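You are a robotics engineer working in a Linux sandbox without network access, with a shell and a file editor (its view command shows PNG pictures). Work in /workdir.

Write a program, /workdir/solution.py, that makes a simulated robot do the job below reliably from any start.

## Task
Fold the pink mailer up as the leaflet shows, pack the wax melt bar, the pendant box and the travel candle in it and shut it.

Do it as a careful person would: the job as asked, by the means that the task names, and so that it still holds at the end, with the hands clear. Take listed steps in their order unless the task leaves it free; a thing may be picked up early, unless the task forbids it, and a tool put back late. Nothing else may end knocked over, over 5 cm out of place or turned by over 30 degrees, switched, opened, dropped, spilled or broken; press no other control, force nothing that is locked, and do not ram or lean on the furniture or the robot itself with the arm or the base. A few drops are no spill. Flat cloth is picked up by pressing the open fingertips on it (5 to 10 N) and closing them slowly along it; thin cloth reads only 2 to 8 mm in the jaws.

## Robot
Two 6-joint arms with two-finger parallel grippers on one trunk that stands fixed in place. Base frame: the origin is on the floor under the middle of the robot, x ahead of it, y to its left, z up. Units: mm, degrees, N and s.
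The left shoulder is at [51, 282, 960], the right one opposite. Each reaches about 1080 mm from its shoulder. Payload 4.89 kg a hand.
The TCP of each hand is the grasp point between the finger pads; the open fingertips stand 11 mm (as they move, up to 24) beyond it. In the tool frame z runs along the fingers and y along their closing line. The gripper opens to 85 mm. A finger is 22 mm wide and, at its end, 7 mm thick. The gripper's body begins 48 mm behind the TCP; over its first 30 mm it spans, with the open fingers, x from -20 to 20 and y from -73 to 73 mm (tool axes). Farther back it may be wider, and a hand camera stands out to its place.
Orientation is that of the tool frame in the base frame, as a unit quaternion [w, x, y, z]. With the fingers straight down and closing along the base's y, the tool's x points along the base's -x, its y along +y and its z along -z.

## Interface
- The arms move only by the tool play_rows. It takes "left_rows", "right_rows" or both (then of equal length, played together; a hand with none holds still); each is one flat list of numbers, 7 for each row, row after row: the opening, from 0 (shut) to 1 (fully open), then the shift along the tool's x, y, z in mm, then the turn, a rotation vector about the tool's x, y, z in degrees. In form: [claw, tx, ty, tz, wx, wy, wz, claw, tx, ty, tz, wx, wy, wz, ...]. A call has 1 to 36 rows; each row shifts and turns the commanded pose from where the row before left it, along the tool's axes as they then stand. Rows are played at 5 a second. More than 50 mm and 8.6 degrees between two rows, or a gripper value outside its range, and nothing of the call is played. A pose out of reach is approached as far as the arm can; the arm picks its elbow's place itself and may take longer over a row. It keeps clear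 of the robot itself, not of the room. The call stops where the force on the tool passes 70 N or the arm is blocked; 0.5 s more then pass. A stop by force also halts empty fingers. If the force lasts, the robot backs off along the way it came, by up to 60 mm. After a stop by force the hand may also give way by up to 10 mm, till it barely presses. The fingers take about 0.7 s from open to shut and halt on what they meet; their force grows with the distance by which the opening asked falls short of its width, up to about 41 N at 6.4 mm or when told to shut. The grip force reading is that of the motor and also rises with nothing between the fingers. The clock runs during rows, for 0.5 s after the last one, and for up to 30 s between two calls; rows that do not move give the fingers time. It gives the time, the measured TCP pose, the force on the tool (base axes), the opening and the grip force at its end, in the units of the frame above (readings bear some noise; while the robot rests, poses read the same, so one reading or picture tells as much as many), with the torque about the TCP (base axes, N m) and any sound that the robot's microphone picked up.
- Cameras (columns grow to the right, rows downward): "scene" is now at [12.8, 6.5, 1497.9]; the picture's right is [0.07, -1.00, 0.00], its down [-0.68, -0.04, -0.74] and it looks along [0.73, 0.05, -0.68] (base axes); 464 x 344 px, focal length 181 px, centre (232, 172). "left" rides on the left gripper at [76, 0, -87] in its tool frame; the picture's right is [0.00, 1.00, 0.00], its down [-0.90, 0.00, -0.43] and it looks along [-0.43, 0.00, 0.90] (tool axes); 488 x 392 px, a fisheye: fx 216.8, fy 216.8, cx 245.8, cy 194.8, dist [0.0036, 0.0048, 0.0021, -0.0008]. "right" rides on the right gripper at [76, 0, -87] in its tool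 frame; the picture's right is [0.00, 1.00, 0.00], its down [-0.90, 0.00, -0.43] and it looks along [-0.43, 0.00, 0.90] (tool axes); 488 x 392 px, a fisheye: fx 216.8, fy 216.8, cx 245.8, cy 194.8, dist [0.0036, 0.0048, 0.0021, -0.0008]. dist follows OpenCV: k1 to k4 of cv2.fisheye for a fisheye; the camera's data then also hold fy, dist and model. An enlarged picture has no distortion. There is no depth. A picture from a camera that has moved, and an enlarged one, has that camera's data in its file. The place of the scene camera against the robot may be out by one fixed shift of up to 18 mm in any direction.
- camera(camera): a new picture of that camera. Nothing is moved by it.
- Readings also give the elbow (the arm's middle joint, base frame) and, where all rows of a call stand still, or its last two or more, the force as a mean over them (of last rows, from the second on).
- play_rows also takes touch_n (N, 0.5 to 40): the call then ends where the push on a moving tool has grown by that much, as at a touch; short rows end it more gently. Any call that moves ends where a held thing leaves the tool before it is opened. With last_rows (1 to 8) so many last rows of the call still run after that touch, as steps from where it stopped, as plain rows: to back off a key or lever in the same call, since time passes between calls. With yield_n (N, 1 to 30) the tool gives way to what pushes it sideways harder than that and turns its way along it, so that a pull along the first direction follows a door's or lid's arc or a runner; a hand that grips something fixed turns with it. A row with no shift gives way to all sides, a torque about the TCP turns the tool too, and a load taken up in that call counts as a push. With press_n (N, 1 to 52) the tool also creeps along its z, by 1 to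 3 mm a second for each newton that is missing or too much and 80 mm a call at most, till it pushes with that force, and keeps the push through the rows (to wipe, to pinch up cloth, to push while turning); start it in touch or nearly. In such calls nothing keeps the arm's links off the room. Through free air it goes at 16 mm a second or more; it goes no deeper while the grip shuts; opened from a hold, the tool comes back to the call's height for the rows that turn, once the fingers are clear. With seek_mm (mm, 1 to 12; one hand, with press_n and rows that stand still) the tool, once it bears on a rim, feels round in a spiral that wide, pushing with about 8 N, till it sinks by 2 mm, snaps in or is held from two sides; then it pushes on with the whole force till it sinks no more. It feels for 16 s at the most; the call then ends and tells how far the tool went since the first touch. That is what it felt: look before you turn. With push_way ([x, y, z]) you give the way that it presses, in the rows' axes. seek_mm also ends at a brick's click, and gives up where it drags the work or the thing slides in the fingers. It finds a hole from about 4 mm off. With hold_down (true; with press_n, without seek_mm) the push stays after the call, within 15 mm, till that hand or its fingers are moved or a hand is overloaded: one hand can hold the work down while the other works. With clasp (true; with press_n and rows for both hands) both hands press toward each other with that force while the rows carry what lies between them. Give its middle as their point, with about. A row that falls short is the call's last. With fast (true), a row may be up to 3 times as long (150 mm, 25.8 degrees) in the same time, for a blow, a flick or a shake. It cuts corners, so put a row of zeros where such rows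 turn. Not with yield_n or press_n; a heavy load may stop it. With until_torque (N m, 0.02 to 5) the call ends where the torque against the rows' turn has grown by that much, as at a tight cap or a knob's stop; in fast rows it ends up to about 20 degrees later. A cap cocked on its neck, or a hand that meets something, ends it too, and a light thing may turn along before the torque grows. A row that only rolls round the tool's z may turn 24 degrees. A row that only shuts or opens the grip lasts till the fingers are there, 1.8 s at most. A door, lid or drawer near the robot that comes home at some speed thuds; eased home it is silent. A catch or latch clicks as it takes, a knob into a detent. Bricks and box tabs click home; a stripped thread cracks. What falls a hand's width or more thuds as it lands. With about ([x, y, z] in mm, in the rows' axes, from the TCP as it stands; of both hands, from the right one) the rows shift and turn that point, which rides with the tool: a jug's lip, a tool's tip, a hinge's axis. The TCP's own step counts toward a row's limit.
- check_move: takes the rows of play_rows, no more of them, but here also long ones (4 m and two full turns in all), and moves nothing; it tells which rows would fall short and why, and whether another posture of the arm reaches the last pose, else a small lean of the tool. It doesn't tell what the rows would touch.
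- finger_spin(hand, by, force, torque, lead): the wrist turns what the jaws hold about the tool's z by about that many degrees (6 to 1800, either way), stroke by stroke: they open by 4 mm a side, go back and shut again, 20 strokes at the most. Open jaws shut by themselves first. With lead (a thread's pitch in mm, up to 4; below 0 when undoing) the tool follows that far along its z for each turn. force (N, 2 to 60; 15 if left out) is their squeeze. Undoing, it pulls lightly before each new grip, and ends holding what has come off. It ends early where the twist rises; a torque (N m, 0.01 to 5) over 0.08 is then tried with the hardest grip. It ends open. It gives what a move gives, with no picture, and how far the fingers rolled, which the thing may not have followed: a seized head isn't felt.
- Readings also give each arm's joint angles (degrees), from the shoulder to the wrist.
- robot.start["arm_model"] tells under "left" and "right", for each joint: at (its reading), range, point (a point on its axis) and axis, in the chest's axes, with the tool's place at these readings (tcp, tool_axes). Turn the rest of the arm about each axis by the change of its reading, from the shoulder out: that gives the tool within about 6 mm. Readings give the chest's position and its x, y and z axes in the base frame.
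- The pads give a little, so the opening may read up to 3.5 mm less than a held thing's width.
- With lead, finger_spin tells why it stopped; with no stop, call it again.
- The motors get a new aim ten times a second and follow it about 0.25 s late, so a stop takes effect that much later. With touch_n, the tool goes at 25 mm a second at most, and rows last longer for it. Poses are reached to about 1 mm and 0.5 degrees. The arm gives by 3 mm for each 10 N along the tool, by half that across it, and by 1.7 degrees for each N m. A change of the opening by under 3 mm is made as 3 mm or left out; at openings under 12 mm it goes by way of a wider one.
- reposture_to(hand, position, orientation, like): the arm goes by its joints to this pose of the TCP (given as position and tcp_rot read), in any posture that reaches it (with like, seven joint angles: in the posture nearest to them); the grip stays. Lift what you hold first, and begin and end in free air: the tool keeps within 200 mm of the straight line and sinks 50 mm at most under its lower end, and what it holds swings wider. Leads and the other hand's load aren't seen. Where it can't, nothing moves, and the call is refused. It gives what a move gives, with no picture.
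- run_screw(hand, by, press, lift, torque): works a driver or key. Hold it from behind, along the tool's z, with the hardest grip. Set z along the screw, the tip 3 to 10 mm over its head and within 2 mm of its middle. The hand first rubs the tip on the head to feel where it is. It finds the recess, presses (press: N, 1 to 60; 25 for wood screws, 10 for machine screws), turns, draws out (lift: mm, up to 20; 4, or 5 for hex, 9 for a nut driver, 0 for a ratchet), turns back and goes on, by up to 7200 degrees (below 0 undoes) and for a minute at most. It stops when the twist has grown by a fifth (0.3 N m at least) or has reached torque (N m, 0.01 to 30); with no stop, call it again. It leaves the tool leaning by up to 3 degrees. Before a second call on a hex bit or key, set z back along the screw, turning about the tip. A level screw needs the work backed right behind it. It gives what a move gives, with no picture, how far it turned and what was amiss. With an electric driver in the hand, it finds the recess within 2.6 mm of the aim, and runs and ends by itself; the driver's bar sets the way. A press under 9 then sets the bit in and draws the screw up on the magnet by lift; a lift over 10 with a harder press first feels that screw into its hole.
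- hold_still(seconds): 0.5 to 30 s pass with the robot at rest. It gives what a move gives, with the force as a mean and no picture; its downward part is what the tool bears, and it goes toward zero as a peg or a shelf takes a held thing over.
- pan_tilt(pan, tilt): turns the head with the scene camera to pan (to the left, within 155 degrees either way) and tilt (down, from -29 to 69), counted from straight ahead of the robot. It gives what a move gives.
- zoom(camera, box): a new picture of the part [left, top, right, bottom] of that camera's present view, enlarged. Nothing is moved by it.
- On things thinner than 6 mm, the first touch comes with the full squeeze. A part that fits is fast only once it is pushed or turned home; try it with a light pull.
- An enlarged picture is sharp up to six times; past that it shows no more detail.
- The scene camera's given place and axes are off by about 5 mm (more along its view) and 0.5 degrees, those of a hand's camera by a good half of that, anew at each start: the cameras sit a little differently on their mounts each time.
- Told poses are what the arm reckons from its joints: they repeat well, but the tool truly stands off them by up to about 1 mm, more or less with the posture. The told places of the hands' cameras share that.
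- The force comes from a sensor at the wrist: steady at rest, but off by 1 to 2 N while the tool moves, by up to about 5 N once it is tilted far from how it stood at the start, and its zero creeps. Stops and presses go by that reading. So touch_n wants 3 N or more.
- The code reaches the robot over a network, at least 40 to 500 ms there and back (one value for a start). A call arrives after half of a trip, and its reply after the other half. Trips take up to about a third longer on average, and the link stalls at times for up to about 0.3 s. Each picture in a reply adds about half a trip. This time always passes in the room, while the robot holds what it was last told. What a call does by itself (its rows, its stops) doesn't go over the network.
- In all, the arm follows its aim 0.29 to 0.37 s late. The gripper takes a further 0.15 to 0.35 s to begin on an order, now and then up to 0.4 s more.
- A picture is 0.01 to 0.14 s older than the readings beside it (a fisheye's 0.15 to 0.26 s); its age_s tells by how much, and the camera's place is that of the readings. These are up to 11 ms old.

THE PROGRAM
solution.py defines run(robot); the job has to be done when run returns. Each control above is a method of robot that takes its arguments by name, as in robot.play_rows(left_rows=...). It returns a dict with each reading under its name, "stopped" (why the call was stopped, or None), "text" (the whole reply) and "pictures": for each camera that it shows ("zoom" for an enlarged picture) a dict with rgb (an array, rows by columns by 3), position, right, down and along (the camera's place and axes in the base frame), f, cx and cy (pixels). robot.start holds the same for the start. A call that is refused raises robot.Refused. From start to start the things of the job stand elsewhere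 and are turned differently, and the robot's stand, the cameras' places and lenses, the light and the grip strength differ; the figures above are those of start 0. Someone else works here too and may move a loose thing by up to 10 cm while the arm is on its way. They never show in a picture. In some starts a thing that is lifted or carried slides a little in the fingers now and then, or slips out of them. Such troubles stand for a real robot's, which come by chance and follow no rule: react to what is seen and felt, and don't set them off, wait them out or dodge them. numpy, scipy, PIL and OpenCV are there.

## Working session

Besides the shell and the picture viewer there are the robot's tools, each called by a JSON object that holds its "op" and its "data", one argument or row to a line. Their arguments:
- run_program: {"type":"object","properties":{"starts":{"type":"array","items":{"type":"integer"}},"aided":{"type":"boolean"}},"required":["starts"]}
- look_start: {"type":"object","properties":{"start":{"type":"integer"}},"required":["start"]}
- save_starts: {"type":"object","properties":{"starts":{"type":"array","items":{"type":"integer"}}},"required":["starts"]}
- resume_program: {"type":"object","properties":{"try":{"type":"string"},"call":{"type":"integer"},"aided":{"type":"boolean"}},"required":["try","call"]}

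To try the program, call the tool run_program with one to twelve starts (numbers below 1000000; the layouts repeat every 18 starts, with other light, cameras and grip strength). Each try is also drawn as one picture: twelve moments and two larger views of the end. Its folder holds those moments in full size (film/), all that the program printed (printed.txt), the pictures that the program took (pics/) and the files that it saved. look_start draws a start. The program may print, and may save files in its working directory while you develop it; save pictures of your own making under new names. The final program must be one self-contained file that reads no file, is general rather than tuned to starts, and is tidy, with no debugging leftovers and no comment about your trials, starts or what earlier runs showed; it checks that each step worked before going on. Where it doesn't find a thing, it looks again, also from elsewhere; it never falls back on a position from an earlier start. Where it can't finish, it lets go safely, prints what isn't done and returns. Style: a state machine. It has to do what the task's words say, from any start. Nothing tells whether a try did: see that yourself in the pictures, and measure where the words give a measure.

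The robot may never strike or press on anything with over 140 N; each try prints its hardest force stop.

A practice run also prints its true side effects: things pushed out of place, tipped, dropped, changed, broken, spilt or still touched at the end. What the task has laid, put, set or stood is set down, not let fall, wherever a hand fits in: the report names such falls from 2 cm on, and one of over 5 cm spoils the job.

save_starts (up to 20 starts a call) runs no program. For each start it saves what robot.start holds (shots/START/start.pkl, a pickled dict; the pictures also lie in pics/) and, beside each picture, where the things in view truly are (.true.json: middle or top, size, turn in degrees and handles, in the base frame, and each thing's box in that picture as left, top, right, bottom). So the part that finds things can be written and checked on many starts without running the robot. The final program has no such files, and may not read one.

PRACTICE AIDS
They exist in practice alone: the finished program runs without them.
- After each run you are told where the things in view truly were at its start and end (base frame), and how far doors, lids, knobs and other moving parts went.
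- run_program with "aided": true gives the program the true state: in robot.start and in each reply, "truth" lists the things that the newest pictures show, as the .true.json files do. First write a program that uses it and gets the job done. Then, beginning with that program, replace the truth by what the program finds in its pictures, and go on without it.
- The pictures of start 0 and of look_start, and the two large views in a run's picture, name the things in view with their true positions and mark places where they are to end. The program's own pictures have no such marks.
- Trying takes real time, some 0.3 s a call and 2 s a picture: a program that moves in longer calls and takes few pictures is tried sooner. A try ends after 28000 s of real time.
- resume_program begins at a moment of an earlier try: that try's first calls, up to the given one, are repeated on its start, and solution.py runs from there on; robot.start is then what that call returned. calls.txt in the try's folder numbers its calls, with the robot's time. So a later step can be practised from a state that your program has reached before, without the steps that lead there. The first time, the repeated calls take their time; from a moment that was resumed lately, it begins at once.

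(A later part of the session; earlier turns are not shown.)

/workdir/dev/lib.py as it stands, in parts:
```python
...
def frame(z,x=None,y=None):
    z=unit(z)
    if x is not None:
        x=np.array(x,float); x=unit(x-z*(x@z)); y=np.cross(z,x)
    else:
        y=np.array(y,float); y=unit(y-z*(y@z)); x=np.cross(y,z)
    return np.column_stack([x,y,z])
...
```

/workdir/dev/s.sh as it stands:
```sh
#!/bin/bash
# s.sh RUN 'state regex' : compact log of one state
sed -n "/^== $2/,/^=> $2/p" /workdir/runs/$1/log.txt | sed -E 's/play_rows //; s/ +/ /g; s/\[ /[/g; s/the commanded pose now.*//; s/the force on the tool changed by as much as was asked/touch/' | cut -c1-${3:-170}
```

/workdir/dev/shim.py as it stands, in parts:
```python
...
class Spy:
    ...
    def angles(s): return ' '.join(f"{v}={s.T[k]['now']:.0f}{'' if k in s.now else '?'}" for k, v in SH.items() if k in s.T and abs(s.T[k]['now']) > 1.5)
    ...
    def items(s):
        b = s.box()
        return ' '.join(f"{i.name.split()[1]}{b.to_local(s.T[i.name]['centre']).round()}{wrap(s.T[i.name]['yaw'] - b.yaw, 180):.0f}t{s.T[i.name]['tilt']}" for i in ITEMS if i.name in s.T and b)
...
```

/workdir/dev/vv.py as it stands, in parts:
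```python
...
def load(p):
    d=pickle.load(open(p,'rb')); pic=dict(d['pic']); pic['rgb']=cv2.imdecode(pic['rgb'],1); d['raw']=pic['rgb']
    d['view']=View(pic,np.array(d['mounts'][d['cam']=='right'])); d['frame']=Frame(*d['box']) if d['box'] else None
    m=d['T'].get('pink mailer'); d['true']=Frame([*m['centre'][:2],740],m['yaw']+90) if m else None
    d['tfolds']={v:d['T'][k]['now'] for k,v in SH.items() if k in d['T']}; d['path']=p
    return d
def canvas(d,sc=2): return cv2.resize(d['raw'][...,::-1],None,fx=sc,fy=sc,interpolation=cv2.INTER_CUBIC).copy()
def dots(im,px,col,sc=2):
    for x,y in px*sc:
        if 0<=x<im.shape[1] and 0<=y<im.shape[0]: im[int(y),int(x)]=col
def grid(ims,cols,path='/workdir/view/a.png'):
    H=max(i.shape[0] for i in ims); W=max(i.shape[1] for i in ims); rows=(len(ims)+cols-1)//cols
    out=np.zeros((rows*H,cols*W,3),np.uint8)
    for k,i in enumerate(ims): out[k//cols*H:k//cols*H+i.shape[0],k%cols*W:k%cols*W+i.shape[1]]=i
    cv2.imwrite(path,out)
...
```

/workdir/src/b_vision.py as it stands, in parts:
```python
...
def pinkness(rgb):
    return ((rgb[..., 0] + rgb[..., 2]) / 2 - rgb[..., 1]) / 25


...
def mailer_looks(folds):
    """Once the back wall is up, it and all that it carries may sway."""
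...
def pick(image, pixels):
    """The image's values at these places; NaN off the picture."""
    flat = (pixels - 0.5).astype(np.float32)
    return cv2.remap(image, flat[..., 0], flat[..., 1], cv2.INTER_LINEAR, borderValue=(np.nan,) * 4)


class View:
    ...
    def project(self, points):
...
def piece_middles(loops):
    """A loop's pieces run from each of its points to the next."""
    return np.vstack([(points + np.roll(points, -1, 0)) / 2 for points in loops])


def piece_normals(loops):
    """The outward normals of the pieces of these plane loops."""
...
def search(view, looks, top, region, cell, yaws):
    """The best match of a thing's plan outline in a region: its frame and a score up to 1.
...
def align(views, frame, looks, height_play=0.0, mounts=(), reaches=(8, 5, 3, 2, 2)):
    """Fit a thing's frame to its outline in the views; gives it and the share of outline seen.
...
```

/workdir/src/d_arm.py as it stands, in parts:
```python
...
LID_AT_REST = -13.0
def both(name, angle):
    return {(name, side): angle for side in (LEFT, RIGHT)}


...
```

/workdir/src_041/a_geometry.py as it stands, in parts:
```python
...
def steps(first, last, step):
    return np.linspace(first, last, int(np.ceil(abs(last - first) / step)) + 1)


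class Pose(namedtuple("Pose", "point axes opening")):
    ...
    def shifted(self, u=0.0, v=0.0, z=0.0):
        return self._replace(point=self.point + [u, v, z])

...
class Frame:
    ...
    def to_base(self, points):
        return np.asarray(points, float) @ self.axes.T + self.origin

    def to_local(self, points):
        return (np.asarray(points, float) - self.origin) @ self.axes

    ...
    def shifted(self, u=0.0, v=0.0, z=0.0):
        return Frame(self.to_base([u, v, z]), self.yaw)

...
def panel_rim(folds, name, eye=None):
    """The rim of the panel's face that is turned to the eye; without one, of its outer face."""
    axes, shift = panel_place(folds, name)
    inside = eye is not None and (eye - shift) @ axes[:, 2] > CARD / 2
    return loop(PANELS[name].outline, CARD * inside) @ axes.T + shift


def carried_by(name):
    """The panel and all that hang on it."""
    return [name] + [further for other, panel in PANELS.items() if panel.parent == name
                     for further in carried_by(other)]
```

```bash
cd /workdir; ls runs/043_start205/film runs/043_start205/pics | tr '\n' ' ' | cut -c1-1500; echo; dev/s.sh 043_start205 'pass the rim' 130;  dev/s.sh 043_start205 'set the box' 130; for r in runs/04[123]_start*; do echo -n "${r: -9} "; grep -E '^=> (fold the front wall|roll the right|lock the right|roll the left|lock the left|set the box|lay the travel|pass the rim|fold the tuck|clear)' $r/log.txt | sed -E 's/.*err \[ *([-0-9.]+) +([-0-9.]+) .*/\2/' | tr '\n' ' '; echo; done
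```

```text
runs/043_start205/film: 00_0s.png 01_29s.png 02_67s.png 03_92s.png 04_146s.png 05_186s.png 06_275s.png 07_342s.png 08_476s.png 09_589s.png 10_765s.png 11_831s.png  runs/043_start205/pics: 000_left.json 000_left.png 000_right.json 000_right.png 000_scene.json 000_scene.png 002_left.json 002_left.png 005_left.json 005_left.png 007_left.json 007_left.png 016_left.json 016_left.png 019_left.json 019_left.png 021_left.json 021_left.png 024_left.json 024_left.png 028_right.json 028_right.png 030_right.json 030_right.png 033_right.json 033_right.png 037_left.json 037_left.png 046_left.json 046_left.png 055_left.json 055_left.png 083_left.json 083_left.png 095_left.json 095_left.png 107_left.json 107_left.png 118_left.json 118_left.png 136_right.json 136_right.png 147_right.json 147_right.png 158_right.json 158_right.png 169_right.json 169_right.png 186_left.json 186_left.png 197_left.json 197_left.png 200_left.json 200_left.png 209_right.json 209_right.png 211_right.json 211_right.png 214_right.json 214_right.png 220_right.json 220_right.png 222_right.json 222_right.png 226_right.json 226_right.png 232_right.json 232_right.png 239_right.json 239_right.png 242_right.json 242_right.png 254_right.json 254_right.png 263_right.json 263_right.png 271_right.json 271_right.png 273_right.json 273_right.png 277_right.json 277_right.png 288_right.json 288_right.png 297_right.json 297_right.png 305_right.json 305_right.png 307_right.json 307_right.png 310_right.json 310_right.png 322_right.json

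== pass the rim to the right hand (after call 294)
 295 688s r 26r tips[-15.5 -97.6 81.8] F[0.1 -1. 0.9] gap 51.1 grip 0 | LFE=90 RFE=90 LBE=90 RBE=90 F=90? B=89? LO=90 RO=90 LT=88 
 296 689s r 3r tips[-15. -97.9 71.9] F[-0.3 -1. 1.4] gap 51.1 grip 0 | LFE=90 RFE=90 LBE=90 RBE=90 F=90? B=89? LO=90 RO=90 LT=88 R
 297 690s r 5r tips[-13.8 -97.6 66.9] F[-3.7 -1. 19.5] gap 52.8 grip 4 press_n=20 | LFE=90 RFE=90 LBE=90 RBE=90 F=90? B=89? LO=90 
 298 692s l 5r tips[-15.2 101.7 68.5] F[0.6 1.4 0. ] gap 50.8 grip 0 | LFE=90 RFE=90 LBE=90 RBE=90 F=90? B=89? LO=90 RO=90 LT=88 R
 299 693s l 3r tips[-15.7 98. 80.9] F[-0.4 -0.3 -1. ] gap 50.8 grip 0 | LFE=90 RFE=90 LBE=90 RBE=90 F=90? B=89? LO=90 RO=90 LT=88 
 300 697s l 14r tips[-10.8 200.2 199.9] F[0. 0.3 -1.2] gap 0.0 grip 22 | LFE=90? RFE=90 LBE=90? RBE=90 F=90 B=89 LO=90? RO=90 LT=8
=> pass the rim to the right hand: True 697s real 1590 LFE=90? RFE=90 LBE=90? RBE=90 F=90 B=89 LO=90? RO=90 LT=88? RT=87 LI=91? RI
== set the box on the table (after call 159)
 160 434s r 10r tips[-54. -49.2 37.2] F[-0.1 -0.8 1.4] gap 2.8 grip 22 | LFE=90 RFE=90 LBE=90? RBE=90 F=90 B=89 LO=90? RO=90 LT=88
 161 435s l 4r tips[9.7 105.9 229.5] F[0. -0.1 -0.7] gap 0.0 grip 20 | LFE=90? RFE=90 LBE=90? RBE=90 F=90 B=89 LO=90? RO=90 LT=88?
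 162 435s camera | LFE=90? RFE=90 LBE=90? RBE=90 F=90 B=89 LO=90? RO=90 LT=88? RT=87 LI=91? RI=92 lid=-12
 align [693.7 169.2 739.8] -0.0 moved [-0.2 -0.6 0. ] share 0.67
 163 441s l 26r tips[-14.8 98.2 81.5] F[0.1 0.5 -1. ] gap 50.8 grip 0 | LFE=90 RFE=90 LBE=90 RBE=90? F=90 B=89? LO=90 RO=90 LT=88 
 164 442s l 3r tips[-14.8 97.9 72.1] F[0.4 0.2 -0.9] gap 50.8 grip 0 | LFE=90 RFE=90 LBE=90 RBE=90? F=90 B=89? LO=90 RO=90 LT=88 R
 165 444s l 5r tips[-13.8 97.6 67.7] F[-3.4 -0.9 19.5] gap 53.2 grip 5 press_n=20 | LFE=90 RFE=90 LBE=90 RBE=90? F=90 B=89? LO=90 
 166 445s r 1r tips[-54.3 -49.5 38.3] F[-0.1 -0.6 1.1] gap 26.0 grip 0 | LFE=90 RFE=90 LBE=90 RBE=90? F=90 B=89? LO=90 RO=90 LT=88
 167 448s r 8r tips[-54.4 -96. 137.5] F[0.1 -0.5 0.4] gap 26.0 grip 0 | LFE=90 RFE=90 LBE=90 RBE=90? F=90 B=89? LO=90 RO=90 LT=88 
 168 451s r 12r tips[-9.6 -200.4 199.8] F[-0.3 -0.2 0.3] gap 0.0 grip 22 | LFE=90 RFE=90? LBE=90 RBE=90? F=90 B=89 LO=90 RO=90? LT
 169 454s r 14r tips[9.9 -105.4 230.2] F[-0.7 -0.4 0.2] gap 0.0 grip 22 | LFE=90 RFE=90? LBE=90 RBE=90? F=90 B=89 LO=90 RO=90? LT=
 170 454s camera | LFE=90 RFE=90? LBE=90 RBE=90? F=90 B=89 LO=90 RO=90? LT=88 RT=87? LI=91 RI=92? lid=-12
 align [694.5 166.2 739.8] -0.0 moved [0.8 -3.7 0. ] share 0.95
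 align [694.2 166.3 739.8] 0.0 moved [-0.3 -3.6 0. ] share 0.75
=> set the box on the table: True 454s real 1073 LFE=90 RFE=90? LBE=90 RBE=90? F=90 B=89 LO=90 RO=90? LT=88 RT=87? LI=91 RI=92? li
_start109 -2.5 -1.4 -1.4 -0.5 -0.5 0. 0. 0. -1. -1. 
_start128 1.6 0.6 0.6 1.6 1.6 -0.1 -0.2 -0.2 -0.2 -1.2 
_start148 1.9 0.9 0.9 -0.1 -0.1 1. 0.1 0.1 -0.9 -0.9 
1_start23 0.9 0.9 0.9 0.9 0.9 1.5 0.5 0.5 0.5 0.5 
1_start46 1.8 2.7 1.7 2.7 2.7 -0.7 -0.7 -0.7 -1.7 -1.7 
1_start67 1.8 0.8 0.8 0.8 0.8 0.4 0.4 0.4 0.4 -0.6 
1_start75 -0.1 -0.1 -1.1 -0.1 -0.1 0.3 
1_start98 0.5 0.5 0.5 1.5 1.5 -0. -0. -0. -1. -2. 
2_start75 0.3 0.3 -0.7 -0.7 
_start186 2.6 2.7 2.7 2.6 2.7 0.4 0.4 0.4 0.3 0.3 
_start205 1.8 0.8 0.8 1.8 1.8 -1.7 -2.7 -2.7 -3.7 -11.9 
_start225 2.2 3.1 15.4 
_start246 -1.3 -1.3 -1.3 -1.3 -1.3 0.5 -0.5 -0.5 -0.5 -0.5 
_start266 0.8 0.8 -0.2 -0.2 -0.2 0.7 0.7 0.7 -0.3 -0.3 
_start285 1.2 1.2 1.2 1.2 1.2 1.2 -0.9 -1.9 -1.9 -1.9 -1.9 
_start291 0.4 1.4 1.4 1.4 1.4 0.1 0.1 0.1 0.1 -0.9 
_start307 1.1 1.1 2.1 2.1 1.1 -1. -1. -1. -1. -1. 
```

```bash
cd /workdir; cat > /tmp/l2.py <<'E'
exec(open('/workdir/dev/vv.py').read())
ims=[cv2.resize(cv2.imread('/workdir/runs/043_start205/film/10_765s.png')[60:260,80:350],None,fx=3.5,fy=3.5,interpolation=cv2.INTER_CUBIC)]
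d=load('/workdir/runs/043_start205/v327.pkl'); ims.append(canvas(d)[100:600,200:800]); print(d['T']['pink mailer'])
grid(ims,2)
E
python3 /tmp/l2.py; python3 -c "
import cv2; print(cv2.imread('/workdir/runs/043_start205/film/10_765s.png').shape)"; grep -E '^  32[0-3] ' runs/043_start205/log.txt | sed -E 's/LFE=.*RI=[0-9]+\??//'; grep -E '^  32[0-3] ' runs/043_start205/log.txt | grep -o 'F=.*RI=[0-9]*'
```

```text
{'name': 'pink mailer', 'centre': [682.0, 175.0, 741.0], 'size': [186.0, 108.0, 3.0], 'yaw': -81.0, 'tilt': 0, 'foot_top_z': [740.0, 743.0]}
(400, 640, 3)
  320 772s play_rows l 27r tips[-50.7   0.2  72.8] F[1.1 0.  3.8] gap 46.8 grip 1  |  lid=80 LW=96 RW=94 T=98 stopped in row 27 (right hand): the held thing left the tool; the commanded pose is now the measured one
  321 773s play_rows l 1r tips[-50.7   0.2  71.5] F[1.4 0.6 9.4] gap 46.8 grip 5  |  lid=80 LW=96 RW=94 T=98
  322 781s hold_still  |  lid=80 LW=96 RW=95 T=98
  323 782s play_rows l 7r tips[-51.7   0.1  78.7] F[-0.2 -0.1  2.8] gap 43.6 grip 0  |  lid=80 LW=96 RW=96 T=98 stopped in row 5 (left hand): the held thing left the tool; the commanded pose is now the measured one
F=90 B=89? LO=90? RO=90 LT=88 RT=87 LI=91? RI=92
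F=90 B=89? LO=90? RO=90 LT=88 RT=87 LI=91? RI=92
F=90 B=89? LO=90? RO=90 LT=88 RT=87 LI=91? RI=92
F=90 B=89? LO=90? RO=90 LT=88 RT=87 LI=91? RI=92
```

View /workdir/view/a.png

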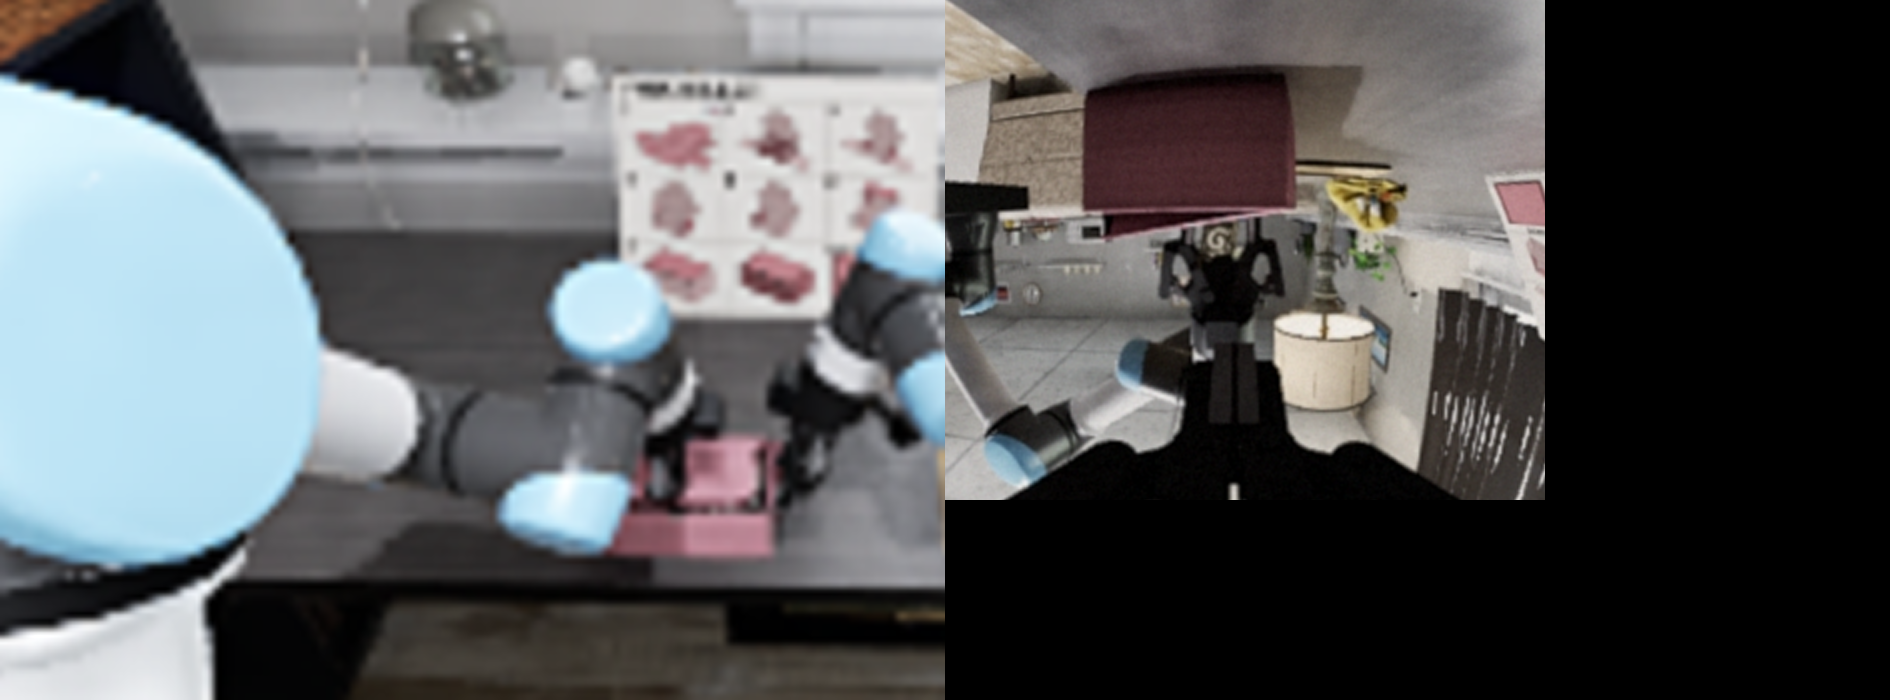

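```bash
cd /workdir; python3 - <<'E'
import glob,re,numpy as np
def vec(s): return np.array(s.split(),float)
for r in sorted(glob.glob('/workdir/runs/04[13]_start*')):
    L=open(r+'/log.txt').read().split('\n'); err=None; out=[]
    for i,l in enumerate(L):
        m=re.search(r'err \[([^]]*)\]',l)
        if m: err=vec(m.group(1))
        if l.startswith('== lock'):
            side=1 if 'left' in l else -1
            def g(k):
                m=re.search(r'tips\[([^]]*)\] F\[([^]]*)\] gap (\S+)',L[i+k]); return vec(m.group(1)),vec(m.group(2)),float(m.group(3))
            t,F,gap=g(3); t2,F2,_=g(7)
            out.append(f"{'LR'[side<0]} true {-err[1]:4.1f} tips {t[1]-side*89.75:4.1f} F {F[1]:5.1f} gap {gap:4.1f} | press {t2[1]-side*89.5:4.1f} {t2[2]:.0f} F{F2[1]:4.1f} {F2[2]:.0f} c{L[i+7].count('click')}")
    print(r[-3:],' || '.join(out))
E
dev/s.sh 043_start246 'fold the right front ear' 150
```

```text
109 R true  1.4 tips  1.0 F   0.2 gap  9.1 | press  0.1 76 F-0.8 -1 c0 || L true  0.5 tips  0.8 F   2.0 gap  9.1 | press -0.1 75 F-0.4 0 c0
128 R true -0.6 tips -0.8 F  -2.1 gap  9.2 | press  0.9 72 F-0.7 21 c2 || L true -1.6 tips -0.2 F  -1.2 gap  9.2 | press -0.2 72 F-0.1 21 c2
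148 R true -0.9 tips -0.5 F  -0.7 gap  9.2 | press -0.5 76 F 0.1 0 c0 || L true  0.1 tips  0.7 F   2.2 gap  9.2 | press  0.0 76 F 0.6 -0 c0
t23 R true -0.9 tips -0.7 F  -2.4 gap  9.2 | press  0.2 76 F 0.4 0 c0 || L true -0.9 tips  0.5 F  -2.6 gap  9.2 | press -1.0 72 F 0.3 21 c2
== fold the right front ear (after call 91)
 92 306s r 14r tips[-79. -118.6 115.6] F[-1.2 1.2 -2.4] gap 0.0 grip 27 | LFE=92 LBE=95 RBE=93 F=89 B=86 lid=-12
 93 309s r 7r tips[-78.8 -118.5 25.2] F[-1. 0. -0.4] gap 0.0 grip 26 | LFE=92 LBE=95 RBE=93 F=89 B=86 lid=-12?
 94 317s r 36r tips[-24.3 -64.9 25.8] F[0.5 -0.9 -0.3] gap 0.0 grip 27 | LFE=92 RFE=148 LBE=95 RBE=93 F=89 B=86 lid=-12?
 95 319s r 1r tips[-26.3 -62.9 26.1] F[0.5 -1.1 -0.1] gap 0.0 grip 27 | LFE=92 RFE=152 LBE=95 RBE=93 F=89 B=86 lid=-12?
 96 326s hold_still | LFE=92 RFE=153 LBE=95 RBE=93 F=89 B=86 lid=-12?
 97 330s r 12r tips[-20.7 -108.7 25.8] F[-0.4 1.2 -0.5] gap 0.0 grip 27 | LFE=92 RFE=91 LBE=95 RBE=93 F=89 B=86 lid=-12?
 98 333s r 9r tips[-21.1 -124.9 125.4] F[0.1 0.3 -0.4] gap 0.0 grip 26 | LFE=92 RFE=91 LBE=95 RBE=93 F=89 B=86 lid=-12?
 99 337s r 14r tips[10.2 -105.7 229.6] F[-1.3 -0.3 -0.9] gap 0.0 grip 27 | LFE=92 RFE=91 LBE=95 RBE=93? F=89 B=86 lid=-12
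 100 337s camera | LFE=92 RFE=91 LBE=95 RBE=93? F=89 B=86 lid=-12
 align [621.6 249.1 740.1] 1.1 moved [-0.1 2.4 0. ] share 0.78
 fold ('front ear', -1) 130 score 0.16
=> fold the right front ear: False 337s real 727 LFE=92 RFE=91 LBE=95 RBE=93? F=89 B=86 lid=-12 box [621. 248.] 1 z742 t1 err [0.7 -1.3 0.1] 0.1
== fold the right front ear (after call 100)
 101 342s r 14r tips[-79.3 -118. 115.6] F[-0.2 0. 0.2] gap 0.0 grip 27 | LFE=92 RFE=91 LBE=95 RBE=93 F=89 B=86 lid=-12
 102 344s r 6r tips[-79.1 -118.7 25.6] F[-0.6 0.7 0. ] gap 0.0 grip 26 | LFE=92 RFE=91 LBE=95 RBE=93 F=89 B=86 lid=-12?
 103 352s r 36r tips[-23.9 -65. 26.3] F[0.3 -0.6 -0.4] gap 0.0 grip 26 | LFE=92 RFE=147 LBE=95 RBE=93 F=89 B=86 lid=-12?
 104 354s r 1r tips[-25.9 -61.8 26.1] F[0.1 -1. -0.4] gap 0.0 grip 26 | LFE=92 RFE=152 LBE=95 RBE=93 F=89 B=86 lid=-12?
 105 362s hold_still | LFE=92 RFE=152 LBE=95 RBE=93 F=89 B=86 lid=-12?
 106 365s r 12r tips[-21.1 -109.2 25.9] F[-0.6 0.3 -0.7] gap 0.0 grip 26 | LFE=92 RFE=91 LBE=95 RBE=93 F=89 B=86 lid=-12?
 107 368s r 9r tips[-21.1 -123.9 125.6] F[-0.8 0.3 -1.5] gap 0.0 grip 28 | LFE=92 RFE=91 LBE=95 RBE=93 F=89 B=86 lid=-12?
 108 372s r 14r tips[9.7 -105.4 229.6] F[-0.6 0.1 -1.1] gap 0.0 grip 26 | LFE=92 RFE=91 LBE=95 RBE=93? F=89 B=86 lid=-12
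 109 372s camera | LFE=92 RFE=91 LBE=95 RBE=93? F=89 B=86 lid=-12
 align [621.6 248.9 740.1] 1.1 moved [-0. 2.1 0. ] share 0.77
 fold ('front ear', -1) 96 score 0.12
=> fold the right front ear: True 372s real 819 LFE=92 RFE=91 LBE=95 RBE=93? F=89 B=86 lid=-12 box [621. 248.] 1 z742 t1 err [0.6 -1.3 0.1] 0.1Traceback (most recent call last):
  File "<stdin>", line 12, in <module>
  File "<stdin>", line 11, in g
AttributeError: 'NoneType' object has no attribute 'group'
```

```bash
cd /workdir; python3 - <<'E'
import glob,re,numpy as np,collections
def vec(s): return np.array(s.split(),float)
D=collections.defaultdict(list)
for r in sorted(glob.glob('/workdir/runs/04[13]_start*')):
    L=open(r+'/log.txt').read().split('\n'); err=None; out=[]
    for i,l in enumerate(L):
        m=re.search(r'err \[([^]]*)\]',l)
        if m: err=vec(m.group(1))
        m=re.match(r'   fold (.*) (-?\d+) score (\S+)',l)
        if m: D[m.group(1)].append(f'{m.group(2)}:{m.group(3)[1:]}')
        if l.startswith('== lock'):
            side=1 if 'left' in l else -1
            j=i+1
            while not L[j].startswith('=>'): j+=1
            B=[x for x in L[i+1:j] if 'tips' in x]
            def g(x):
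                m=re.search(r'tips\[([^]]*)\] F\[([^]]*)\] gap (\S+)',x); return vec(m.group(1)),vec(m.group(2)),float(m.group(3))
            t,F,gap=g([x for x in B if ' 1r ' in x and 7<g(x)[2]<14][-1]); P=[x for x in B if 'press_n' in x][0]; t2,F2,_=g(P)
            out.append(f"{'LR'[side<0]} true {-err[1]:4.1f} est {t[1]-side*89.75+.15*F[1]:4.1f} F {F[1]:4.1f} g{gap:4.1f} p {t2[1]-side*89.5:4.1f} {t2[2]:.0f} c{P.count('click')}")
    print(r[-3:],' | '.join(out))
for k,v in D.items(): print(k,' '.join(v))
E
```

```text
109 R true  1.4 est  1.0 F  0.2 g 9.1 p  1.8 71 c2 | L true  0.5 est  1.1 F  2.0 g 9.1 p -0.3 72 c2
128 R true -0.6 est -1.1 F -2.1 g 9.2 p  0.9 72 c2 | L true -1.6 est -0.4 F -1.2 g 9.2 p -0.2 72 c2
148 R true -0.9 est -0.7 F -1.2 g 9.2 p  1.0 72 c2 | L true  0.1 est  1.0 F  2.2 g 9.2 p -0.6 72 c2
t23 R true -0.9 est -1.0 F -2.4 g 9.2 p  1.9 72 c2 | L true -0.9 est  0.1 F -2.6 g 9.2 p -1.0 72 c2
t46 R true -2.7 est -1.6 F -4.8 g 9.6 p  1.2 71 c2 | L true -2.7 est -1.9 F -5.1 g 9.3 p  0.0 72 c2
t67 R true -0.8 est -1.1 F -2.3 g 9.2 p  2.0 72 c2 | L true -0.8 est -0.6 F -2.5 g 9.2 p -0.8 72 c2
t75 R true  0.1 est  0.4 F  1.8 g 9.1 p  1.7 72 c2 | L true  0.1 est  0.9 F  0.1 g 9.1 p -0.3 72 c2
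t98 R true -0.5 est -0.4 F -2.5 g 9.3 p  1.6 72 c2 | L true -1.5 est -1.1 F -4.0 g 9.3 p  0.0 72 c2
186 R true -2.7 est -1.4 F -4.1 g 9.6 p  1.7 72 c2 | L true -2.6 est -1.5 F -4.5 g 9.2 p -0.8 72 c2
205 R true -0.8 est -1.1 F -1.7 g 9.6 p  1.5 72 c2 | L true -1.8 est -1.1 F -3.8 g 9.2 p -1.0 72 c2
225 R true -3.1 est -2.7 F -7.7 g 9.7 p  4.7 65 c2
246 R true  1.3 est  1.1 F  3.7 g 9.1 p  2.5 72 c2 | L true  1.3 est  0.9 F  1.8 g 9.1 p  0.4 72 c2
266 R true -0.8 est -0.3 F -0.8 g 9.2 p  2.5 72 c2 | L true  0.2 est  0.1 F  1.0 g 9.2 p -0.9 72 c2Traceback (most recent call last):
  File "<stdin>", line 18, in <module>
IndexError: list index out of range
```

```bash
cd /workdir; dev/s.sh 043_start285 'roll the right' 175 | tail -7;  dev/s.sh 043_start285 'lock the right' 190 | sed -E 's/LFE=[^ ]* //; s/LBE=[^ ]* //'; for k in back 'back ear' 'front ear' wing; do echo "$k: $(cat runs/04[13]_start*/log.txt | grep -E "^   fold (\(')?$k('| [0-9])" | awk '{print $(NF-2) ":" substr($NF,2)}' | tr '\n' ' ')"; done
```

```text
 112 333s r 16r tips[-45.7 -264.2 -33. ] F[-4.5 -0.1 -2.1] gap 0.0 grip 18 | LFE=91 RFE=92 LBE=94 RBE=94? F=89 B=86 lid=-11
 113 335s r 5r tips[-36.1 -213.9 -33. ] F[-4.8 -0.1 -2.6] gap 0.0 grip 17 | LFE=91 RFE=92 LBE=94 RBE=94? F=89 B=86 lid=-11?
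 114 343s r 36r tips[-4.2 -60.1 109.3] F[-1.9 -1. -0.5] gap 0.0 grip 17 | LFE=91 RFE=92 LBE=94 RBE=94 F=89 B=86? RO=90 RT=34 RI=13 lid=-11
 115 346s r 13r tips[-4.2 -85.5 99.2] F[-1.9 0.7 0.7] gap 51.9 grip 1 | LFE=91 RFE=92 LBE=94 RBE=94 F=89 B=86? RO=90 RT=38 RI=11 lid=-11
 116 354s r 35r tips[-3.7 -76. 38.5] F[-1.2 1.1 1.7] gap 51.9 grip 1 | LFE=91 RFE=92 LBE=94 RBE=93 F=89 B=86 RO=90 RT=98 RI=31 lid=-11?
 117 354s camera | LFE=91 RFE=92 LBE=94 RBE=93 F=89 B=86 RO=90 RT=99 RI=31 lid=-11?
=> roll the right side wall over: True 354s real 736 LFE=91 RFE=92 LBE=94 RBE=93 F=89 B=86 RO=90 RT=99 RI=31 lid=-11? box [624. 189.] 0 z742 t1 err [0.3 1.2 -0.2] 0.3
== lock the right side wall (after call 117)
 118 357s r 8r tips[-3.6 -81.7 17.8] F[-0.7 1.8 3. ] gap 28.5 grip 1 | RFE=91 RBE=92 F=89 B=86 RO=90 RT=99 RI=61 lid=-11?
 119 359s r 7r tips[-4.1 -88. 17.8] F[-0.9 3.5 6.1] gap 19.5 grip 17 | RFE=89 RBE=89 F=89 B=86 RO=89 RT=79 RI=91 lid=-11?
 120 360s r 1r tips[-4.1 -88. 17.7] F[-1.1 3.2 6.5] gap 19.2 grip 17 | RFE=89 RBE=89 F=89 B=86 RO=89 RT=78 RI=91 lid=-11?
 121 362s r 1r tips[-4.4 -88. 18.6] F[-0.8 0.2 -0.4] gap 25.5 grip 0 | RFE=89 RBE=89 F=89 B=86 RO=89 RT=73 RI=100 lid=-11?
 122 364s r 5r tips[0.1 -90.1 88.8] F[-0.3 0.1 -0.6] gap 25.5 grip 0 | RFE=89 RBE=89 F=89 B=86? RO=89 RT=73 RI=100 lid=-11
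 123 366s r 4r tips[-0.1 -89.7 75.7] F[-1.3 0.6 -0.1] gap 0.0 grip 17 | RFE=89 RBE=89 F=89 B=86? RO=89 RT=73 RI=99 lid=-11
 124 368s r 6r tips[1.3 -89.1 73.4] F[-7.2 -2.1 21.2] gap 0.0 grip 12 press_n=22 | RFE=89 RBE=89 F=89 B=86? RO=89 RT=74 RI=98 lid=-11
 125 369s r 3r tips[-0.8 -90.3 102.1] F[-0.5 0.4 -0.7] gap 0.0 grip 17 | RFE=89 RBE=89 F=89 B=86? RO=89 RT=74 RI=98 lid=-11
 SHORT [-0.6 -0.9 -3.9]
 126 372s r 8r tips[-4. -70.2 89.8] F[-1. 0.2 0. ] gap 51.6 grip 0 | RFE=89 RBE=89 F=89 B=86? RO=89 RT=74 RI=98 lid=-11
=> lock the right side wall: False 372s real 783 RFE=89 RBE=89 F=89 B=86? RO=89 RT=74 RI=98 lid=-11 box [624. 189.] 0 z742 t1 err [0.3 1.2 -0.2] 0.3
== lock the right side wall (after call 126)
 127 376s r 13r tips[-3.4 -82.2 17.3] F[-0.8 0. -0.3] gap 27.6 grip 1 | RFE=90 RBE=90 F=89 B=86 RO=90 RT=81 RI=82 lid=-11?
 128 378s r 7r tips[-3.5 -90.2 16.5] F[-1. -1.3 4.1] gap 9.3 grip 21 | RFE=90 RBE=90 F=90 B=86 RO=90 RT=71 RI=109 lid=-11?
 129 379s r 1r tips[-3.5 -90.2 16.5] F[-0.8 -1.1 4.3] gap 9.3 grip 21 | RFE=90 RBE=90 F=90 B=86 RO=90 RT=71 RI=109 lid=-11?
 130 381s r 1r tips[-3.7 -90.4 17.2] F[-0.9 0.6 0. ] gap 25.2 grip 0 | RFE=90 RBE=90 F=89 B=86 RO=90 RT=77 RI=102 lid=-11?
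 131 383s r 6r tips[-0.2 -89.5 90.5] F[-1.1 0.2 -1. ] gap 25.2 grip 0 | RFE=90 RBE=90 F=89 B=86? RO=90 RT=78 RI=101 lid=-12
 132 384s r 4r tips[-0.1 -89.5 76.1] F[-1.1 0.1 0.4] gap 0.0 grip 16 | RFE=90 RBE=90 F=89 B=86? RO=90 RT=78 RI=101 lid=-12
 133 386s r 6r tips[1.1 -87.7 71.6] F[-9.1 -1.6 20.7] gap 0.0 grip 11 press_n=22 | RFE=90 RBE=90 F=89 B=86? RO=90 RT=90 RI=90 lid=-12 heard: click, click
 134 388s r 3r tips[-0.5 -90.6 102.1] F[-0.8 0.1 -0.8] gap 0.0 grip 16 | RFE=90 RBE=90 F=89 B=86? RO=90 RT=89 RI=90 lid=-12
 SHORT [-0.5 -0.9 -3.9]
 135 392s r 14r tips[9.9 -106.6 230.5] F[-0.1 0. 0.1] gap 0.0 grip 15 | RFE=90 RBE=90? F=89 B=88 RO=90? RT=89? RI=90? lid=-12
 136 392s camera | RFE=90 RBE=90? F=89 B=88 RO=90? RT=89? RI=90? lid=-12
 align [624.3 186.9 739.8] 0.3 moved [-0.1 -3.3 0. ] share 0.73
=> lock the right side wall: True 392s real 838 RFE=90 RBE=90? F=89 B=88 RO=90? RT=89? RI=90? lid=-12 box [623. 189.] 0 z742 t1 err [1.2 1.2 -0.2] 0.3
back: 94:.10 94:.09 94:.10 94:.11 94:.06 94:.09 94:.12 94:.07 94:.08 92:.08 94:.10 94:.11 94:.11 94:.10 94:.07 94:.09 
back ear: 96:.23 98:.29 94:.25 94:.25 98:.20 96:.26 94:.29 96:.26 96:.29 92:.19 96:.26 94:.19 96:.22 96:.23 98:.21 96:.23 98:.23 92:.21 96:.23 90:.20 100:.26 90:.17 96:.22 100:.16 96:.22 94:.20 96:.24 92:.29 98:.25 96:.23 94:.21 94:.16 
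front ear: 90:.32 94:.17 92:.41 90:.20 94:.27 92:.20 92:.29 92:.22 92:.34 86:.17 90:.33 88:.13 92:.34 94:.18 92:.29 90:.17 94:.32 88:.20 90:.36 86:.18 94:.33 76:.17 92:.25 130:.16 96:.12 90:.36 88:.22 90:.29 88:.23 94:.26 92:.21 92:.33 88:.16 
wing: 94:.41 96:.43 94:.43 94:.41 96:.47 94:.36 96:.48 94:.41 94:.39 92:.39 94:.35 94:.41 94:.45 94:.36 94:.40 94:.38 94:.48 90:.33 96:.39 96:.40 92:.35 94:.39 94:.45 92:.34 94:.42 96:.41 94:.40 92:.30 
```

```bash
cd /workdir; cat > /tmp/f1.py <<'E'
exec(open('/workdir/dev/vv.py').read())
ims=[]
def find(r,st):
    for p in sorted(glob.glob(f'/workdir/runs/{r}/v*.pkl')):
        d=load(p)
        if d['state']==st: return d
for r,st in (('043_start246','fold the right front ear'),('043_start225','fold the right front ear'),('043_start246','fold the right back ear'),('043_start246','fold the left front ear')):
    d=find(r,st); im=canvas(d,4); side=1 if 'left' in st else -1
    px=d['view'].project(d['true'].to_base(panel_rim(d['tfolds'],('front ear',side))))
    dots(im,px,(0,255,0),4)
    c=d['view'].project(d['true'].to_base([0,side*60,30]))*4; x,y=int(c[0]),int(c[1])
    ims.append(im[max(0,y-250):y+250,x-300:x+300])
grid(ims,2)
E
python3 /tmp/f1.py
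```

```text
(no output)
```

View /workdir/view/a.png

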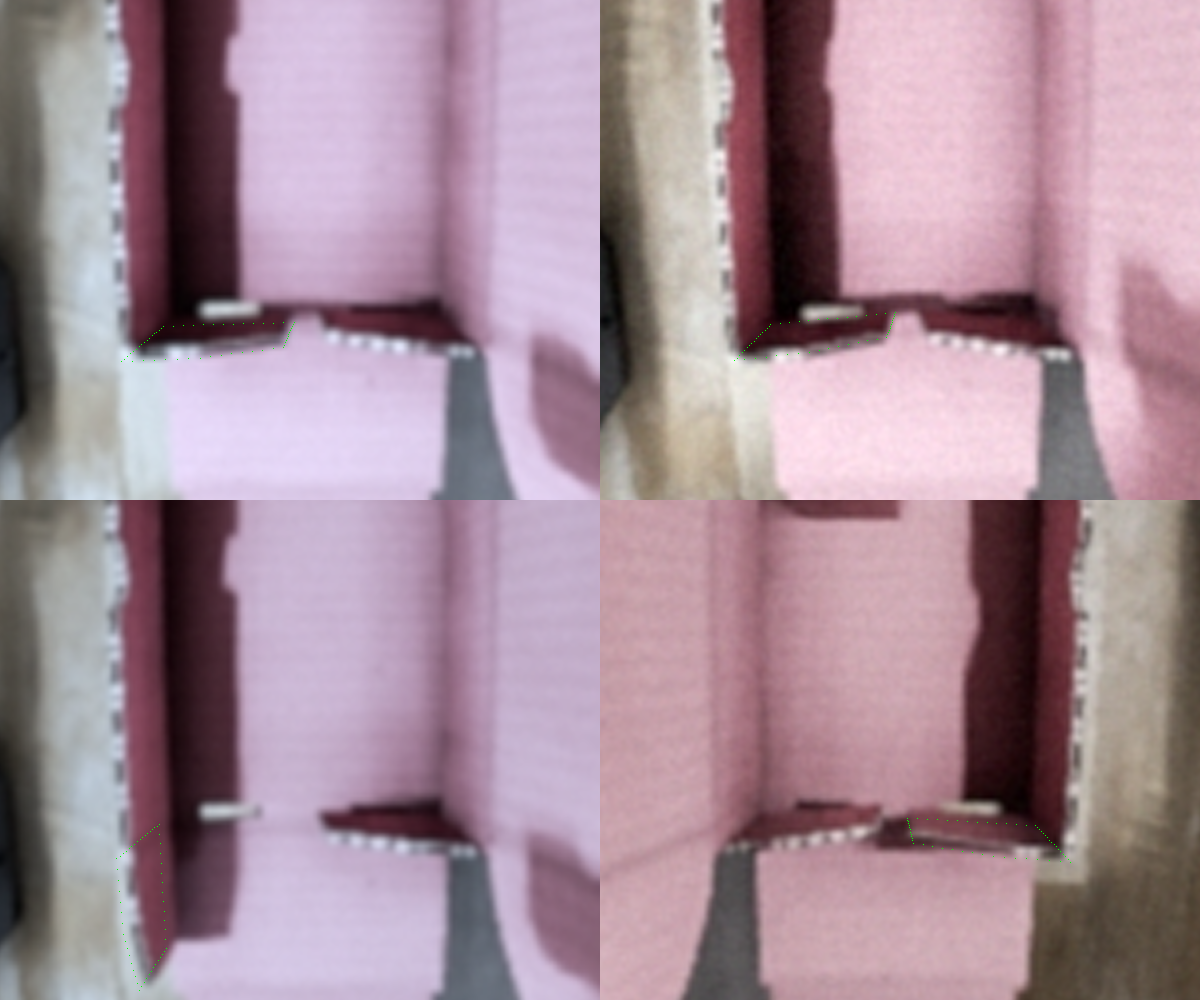

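```bash
cd /workdir; cat > /tmp/f2.py <<'E'
exec(open('/workdir/dev/vv.py').read())
import collections
def sat(rgb): return ((rgb[...,0]+rgb[...,2])/2-rgb[...,1])/(rgb.mean(-1)+25)
T={'A':lambda rgb:pinkness(rgb),'B':lambda rgb:np.minimum(8*sat(rgb),1),'C':lambda rgb:5*sat(rgb),'D':lambda rgb:3*sat(rgb)}
def scores(view,frame,folds,name,angles):
    eye=frame.to_local(view.eye); tints={k:f(view.rgb).astype(np.float32) for k,f in T.items()}; out=collections.defaultdict(list)
    for angle in angles:
        loops = view.loops(frame, [panel_rim({**folds, name: angle}, other, eye) for other in carried_by(name)])
        middles, normals = piece_middles(loops)[:, None], piece_normals(loops)[:, None]
        px=middles + np.array([-2, -1, 1, 2])[:, None] * normals
        for k,t in tints.items():
            profile = pick(t, px)
            out[k].append(np.nan_to_num(profile[:, :2].max(1) - profile[:, 2:].min(1)).clip(0, 1).mean())
    return out
R=collections.defaultdict(list); angles=steps(-20,130,2)
for p in sorted(glob.glob('/workdir/runs/04[13]_start*/v*.pkl')):
    d=pickle.load(open(p,'rb')); st=d['state']; side=1 if d['cam']=='left' else -1
    names=[]
    if st=='fold the back wall': names=['back']
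    if 'back ear' in st: names=[('back ear',side),('front ear',side)]
    if 'front ear' in st: names=[('front ear',side)]
    if 'wing' in st: names=[('wing',side)]
    if st=='lock the left side wall' or st=='lay the travel candle in' and d['aims'][1][0][2]>950: names=[('wing',side)]
    if not names: continue
    d=load(p); f,sh=align([d['view']],d['frame'],mailer_looks(d['folds'])); f=f.shifted(v=f.to_local(d['frame'].origin)[1]) if 'front' in d['folds'] else f
    for name in names:
        t=d['tfolds'][name]
        for k,s in scores(d['view'],f,d['folds'],name,angles).items():
            s=np.array(s); near=np.abs(angles-t)<=12; R[(str(name),round(t/90)*90),k].append((s[near].max()/s[~near].max(),angles[s.argmax()]-t))
for key in sorted({k[0] for k in R}):
    print(key,len(R[key,'A']),end=' ')
    for k in T: a=np.array(R[key,k]); print(f'| {k} {a[:,0].min():.2f} {np.median(a[:,0]):.2f} e{np.abs(a[:,1]).max():.0f}',end=' ')
    print()
E
python3 /tmp/f2.py
```

```text
("('back ear', -1)", 90) 16 | A 1.08 1.74 e7 | B 1.01 1.84 e7 | C 1.34 2.01 e7 | D 1.34 2.24 e7 
("('back ear', 1)", 90) 16 | A 1.60 2.04 e7 | B 0.84 1.07 e116 | C 1.65 2.41 e7 | D 1.66 2.43 e7 
("('front ear', -1)", 0) 16 | A 2.23 2.68 e2 | B 2.27 2.59 e4 | C 2.11 2.56 e2 | D 2.13 2.74 e2 
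("('front ear', -1)", 90) 17 | A 0.78 1.26 e39 | B 0.98 1.63 e14 | C 1.30 2.40 e6 | D 1.27 2.17 e6 
("('front ear', 1)", 0) 16 | A 2.48 2.69 e2 | B 1.93 2.23 e4 | C 1.53 1.69 e2 | D 1.65 1.85 e2 
("('front ear', 1)", 90) 16 | A 2.32 2.91 e4 | B 1.33 1.87 e6 | C 1.44 2.01 e6 | D 1.45 1.97 e6 
("('wing', -1)", 0) 14 | A 1.76 2.15 e8 | B 1.82 2.10 e8 | C 0.97 1.12 e112 | D 0.81 1.01 e114 
("('wing', -1)", 90) 14 | A 1.60 1.88 e2 | B 1.31 1.70 e4 | C 1.44 1.66 e2 | D 1.37 1.83 e2 
("('wing', 1)", 0) 15 | A 2.71 2.92 e6 | B 2.27 2.86 e6 | C 1.50 1.79 e6 | D 1.50 1.79 e6 
("('wing', 1)", 90) 14 | A 1.83 2.16 e6 | B 1.38 1.69 e6 | C 1.04 1.65 e6 | D 0.98 1.54 e21 
('back', 90) 16 | A 1.06 1.38 e1 | B 0.60 0.87 e102 | C 1.05 1.21 e11 | D 1.05 1.21 e11 
```

```bash
cd /workdir; sed -i "s/^T=.*/T={'A':lambda rgb:pinkness(rgb),'E':lambda rgb:pinkness(rgb)*150\/(rgb.mean(-1)+75),'F':lambda rgb:pinkness(rgb)*np.sqrt(100\/(rgb.mean(-1)+10)),'G':lambda rgb:pinkness(rgb)*np.sqrt(50\/(rgb.mean(-1)+10))}/" /tmp/f2.py; sed -i "s/angles\[s.argmax()\]-t))/angles[s.argmax()]-t,angles[~near][s[~near].argmax()]))/" /tmp/f2.py; echo "print(np.array(R[('back',90),'F']).round(2).T)" >> /tmp/f2.py;  python3 /tmp/f2.py
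```

```text
("('back ear', -1)", 90) 16 | A 1.08 1.74 e7 | E 1.48 2.35 e7 | F 1.42 2.30 e7 | G 1.42 2.36 e7 
("('back ear', 1)", 90) 16 | A 1.60 2.04 e7 | E 1.88 2.93 e7 | F 1.98 2.83 e7 | G 1.98 2.83 e7 
("('front ear', -1)", 0) 16 | A 2.23 2.68 e2 | E 2.24 2.88 e2 | F 2.26 2.82 e2 | G 2.29 3.06 e2 
("('front ear', -1)", 90) 17 | A 0.78 1.26 e39 | E 1.22 1.87 e6 | F 1.19 1.85 e6 | G 1.19 1.81 e6 
("('front ear', 1)", 0) 16 | A 2.48 2.69 e2 | E 2.22 2.50 e2 | F 2.28 2.66 e2 | G 2.32 2.78 e2 
("('front ear', 1)", 90) 16 | A 2.32 2.91 e4 | E 1.62 2.32 e4 | F 1.79 2.45 e4 | G 1.79 2.45 e4 
("('wing', -1)", 0) 14 | A 1.76 2.15 e8 | E 1.14 1.35 e8 | F 1.35 1.62 e8 | G 1.22 1.48 e8 
("('wing', -1)", 90) 14 | A 1.60 1.88 e2 | E 1.52 2.01 e2 | F 1.53 1.99 e2 | G 1.48 2.00 e2 
("('wing', 1)", 0) 15 | A 2.71 2.92 e6 | E 2.01 2.31 e6 | F 2.42 2.64 e6 | G 2.42 2.64 e6 
("('wing', 1)", 90) 14 | A 1.83 2.16 e6 | E 1.26 1.84 e6 | F 1.42 1.94 e6 | G 1.38 1.85 e6 
('back', 90) 16 | A 1.06 1.38 e1 | E 1.00 1.33 e91 | F 1.00 1.38 e91 | G 1.00 1.38 e91 
[[  1.6   1.4   1.8   1.6   1.3   1.4   1.8   1.    1.3   1.1   1.5   1.5   1.5   1.2   1.1   1.2]
 [  0.3   0.5  -0.1   0.1  10.6   0.4   0.5 -91.   10.8  11.4   0.5   0.1   0.1   0.8   0.5   0.4]
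 [  0.   -8.   -4.    0.    2.    0.   -4.    2.  106.    2.   -6.   -4.   -6.   -2.   -4.    2. ]]
```

```bash
cd /workdir; cat > /tmp/f3.py <<'E'
exec(open('/workdir/dev/vv.py').read())
def scores(view,frame,folds,name,angles,panels,offs):
    eye=frame.to_local(view.eye); t=(pinkness(view.rgb)*np.sqrt(100/(view.rgb.mean(-1)+10))).astype(np.float32); out=[]
    for angle in angles:
        loops = view.loops(frame, [panel_rim({**folds, name: angle}, other, eye) for other in panels])
        middles, normals = piece_middles(loops)[:, None], piece_normals(loops)[:, None]
        profile = pick(t, middles + np.array(offs)[:, None] * normals)
        out.append(np.nan_to_num(profile[:, :2].max(1) - profile[:, 2:].min(1)).clip(0, 1).mean())
    return np.array(out)
angles=steps(-20,130,2); folds={"back": 95, "lid": LID_AT_REST, **both("back ear", -40)}
ims=[]
for r in sorted(glob.glob('/workdir/runs/04[13]_start*')):
    seen={}
    for p in sorted(glob.glob(r+'/v*.pkl'))[:14]:
        st=pickle.load(open(p,'rb'))['state']
        if st in('calibrate the cameras','fold the back wall') and st not in seen: seen[st]=load(p)
    print(r[-3:],end=' ')
    for st,d in seen.items():
        d['view'].mount=np.array(seen['fold the back wall']['mounts'][0]); t=d['tfolds']['back']
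        for panels,offs in ((['back',('back ear',1),('back ear',-1)],[-2,-1,1,2]),(carried_by('back'),[-6,-3,3,6])):
            s=scores(d['view'],d['true'],folds,'back',angles,panels,offs); near=np.abs(angles-t)<=20
            print(f'| {angles[s.argmax()]:4.0f} {s.max():.2f} {s[near].max()/s[~near].max():.2f}',end=' ')
    print()
    if len(ims)<2:
        im=canvas(d)
        for n in carried_by('back'): dots(im,d['view'].project(d['true'].to_base(panel_rim(folds,n))),(0,255,0)); dots(im,d['view'].project(d['true'].to_base(panel_rim({},n))),(255,0,0))
        ims.append(im)
grid(ims[:1],1)
E
python3 /tmp/f3.py
```

```text
109 |   26 0.08 0.96 |   10 0.20 1.97 |  110 0.07 1.07 |   94 0.11 1.25 
128 |   24 0.08 0.96 |   10 0.20 2.16 |  108 0.07 1.13 |   94 0.12 1.27 
148 |   26 0.07 0.95 |   10 0.18 1.96 |  112 0.06 1.07 |   94 0.11 1.33 
t23 |   24 0.07 0.98 |   10 0.19 1.90 |  112 0.06 1.02 |   94 0.11 1.27 
t46 |   30 0.07 0.91 |   12 0.19 1.96 |  106 0.06 1.08 |  104 0.10 1.32 
t67 |   28 0.08 0.92 |   12 0.19 1.80 |  112 0.06 1.01 |   94 0.11 1.24 
t75 |   22 0.07 1.00 |   10 0.20 2.08 |  112 0.06 1.04 |   94 0.11 1.40 
t98 |   24 0.07 0.97 |   10 0.20 2.00 |  106 0.06 1.09 |   94 0.11 1.08 
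186 |   30 0.07 0.94 |   12 0.19 1.98 |  106 0.06 1.05 |  104 0.11 1.33 
205 |   28 0.08 0.94 |   12 0.22 2.05 |  110 0.06 1.03 |  104 0.12 1.36 
225 |   28 0.08 0.94 |   12 0.21 2.00 |  110 0.07 1.03 |   94 0.11 1.30 
246 |   24 0.07 0.98 |   10 0.21 2.05 |  108 0.06 1.04 |   94 0.12 1.24 
266 |   30 0.09 0.85 |   12 0.20 1.83 |  112 0.07 1.04 |   94 0.11 1.16 
285 |   28 0.09 0.89 |   12 0.21 1.73 |  130 0.06 0.96 |   94 0.12 1.15 
291 |   24 0.07 0.96 |   10 0.19 1.99 |  108 0.06 1.06 |   94 0.10 1.23 
307 |   26 0.09 0.94 |   10 0.21 2.03 |  130 0.06 0.96 |   94 0.12 1.24 
```

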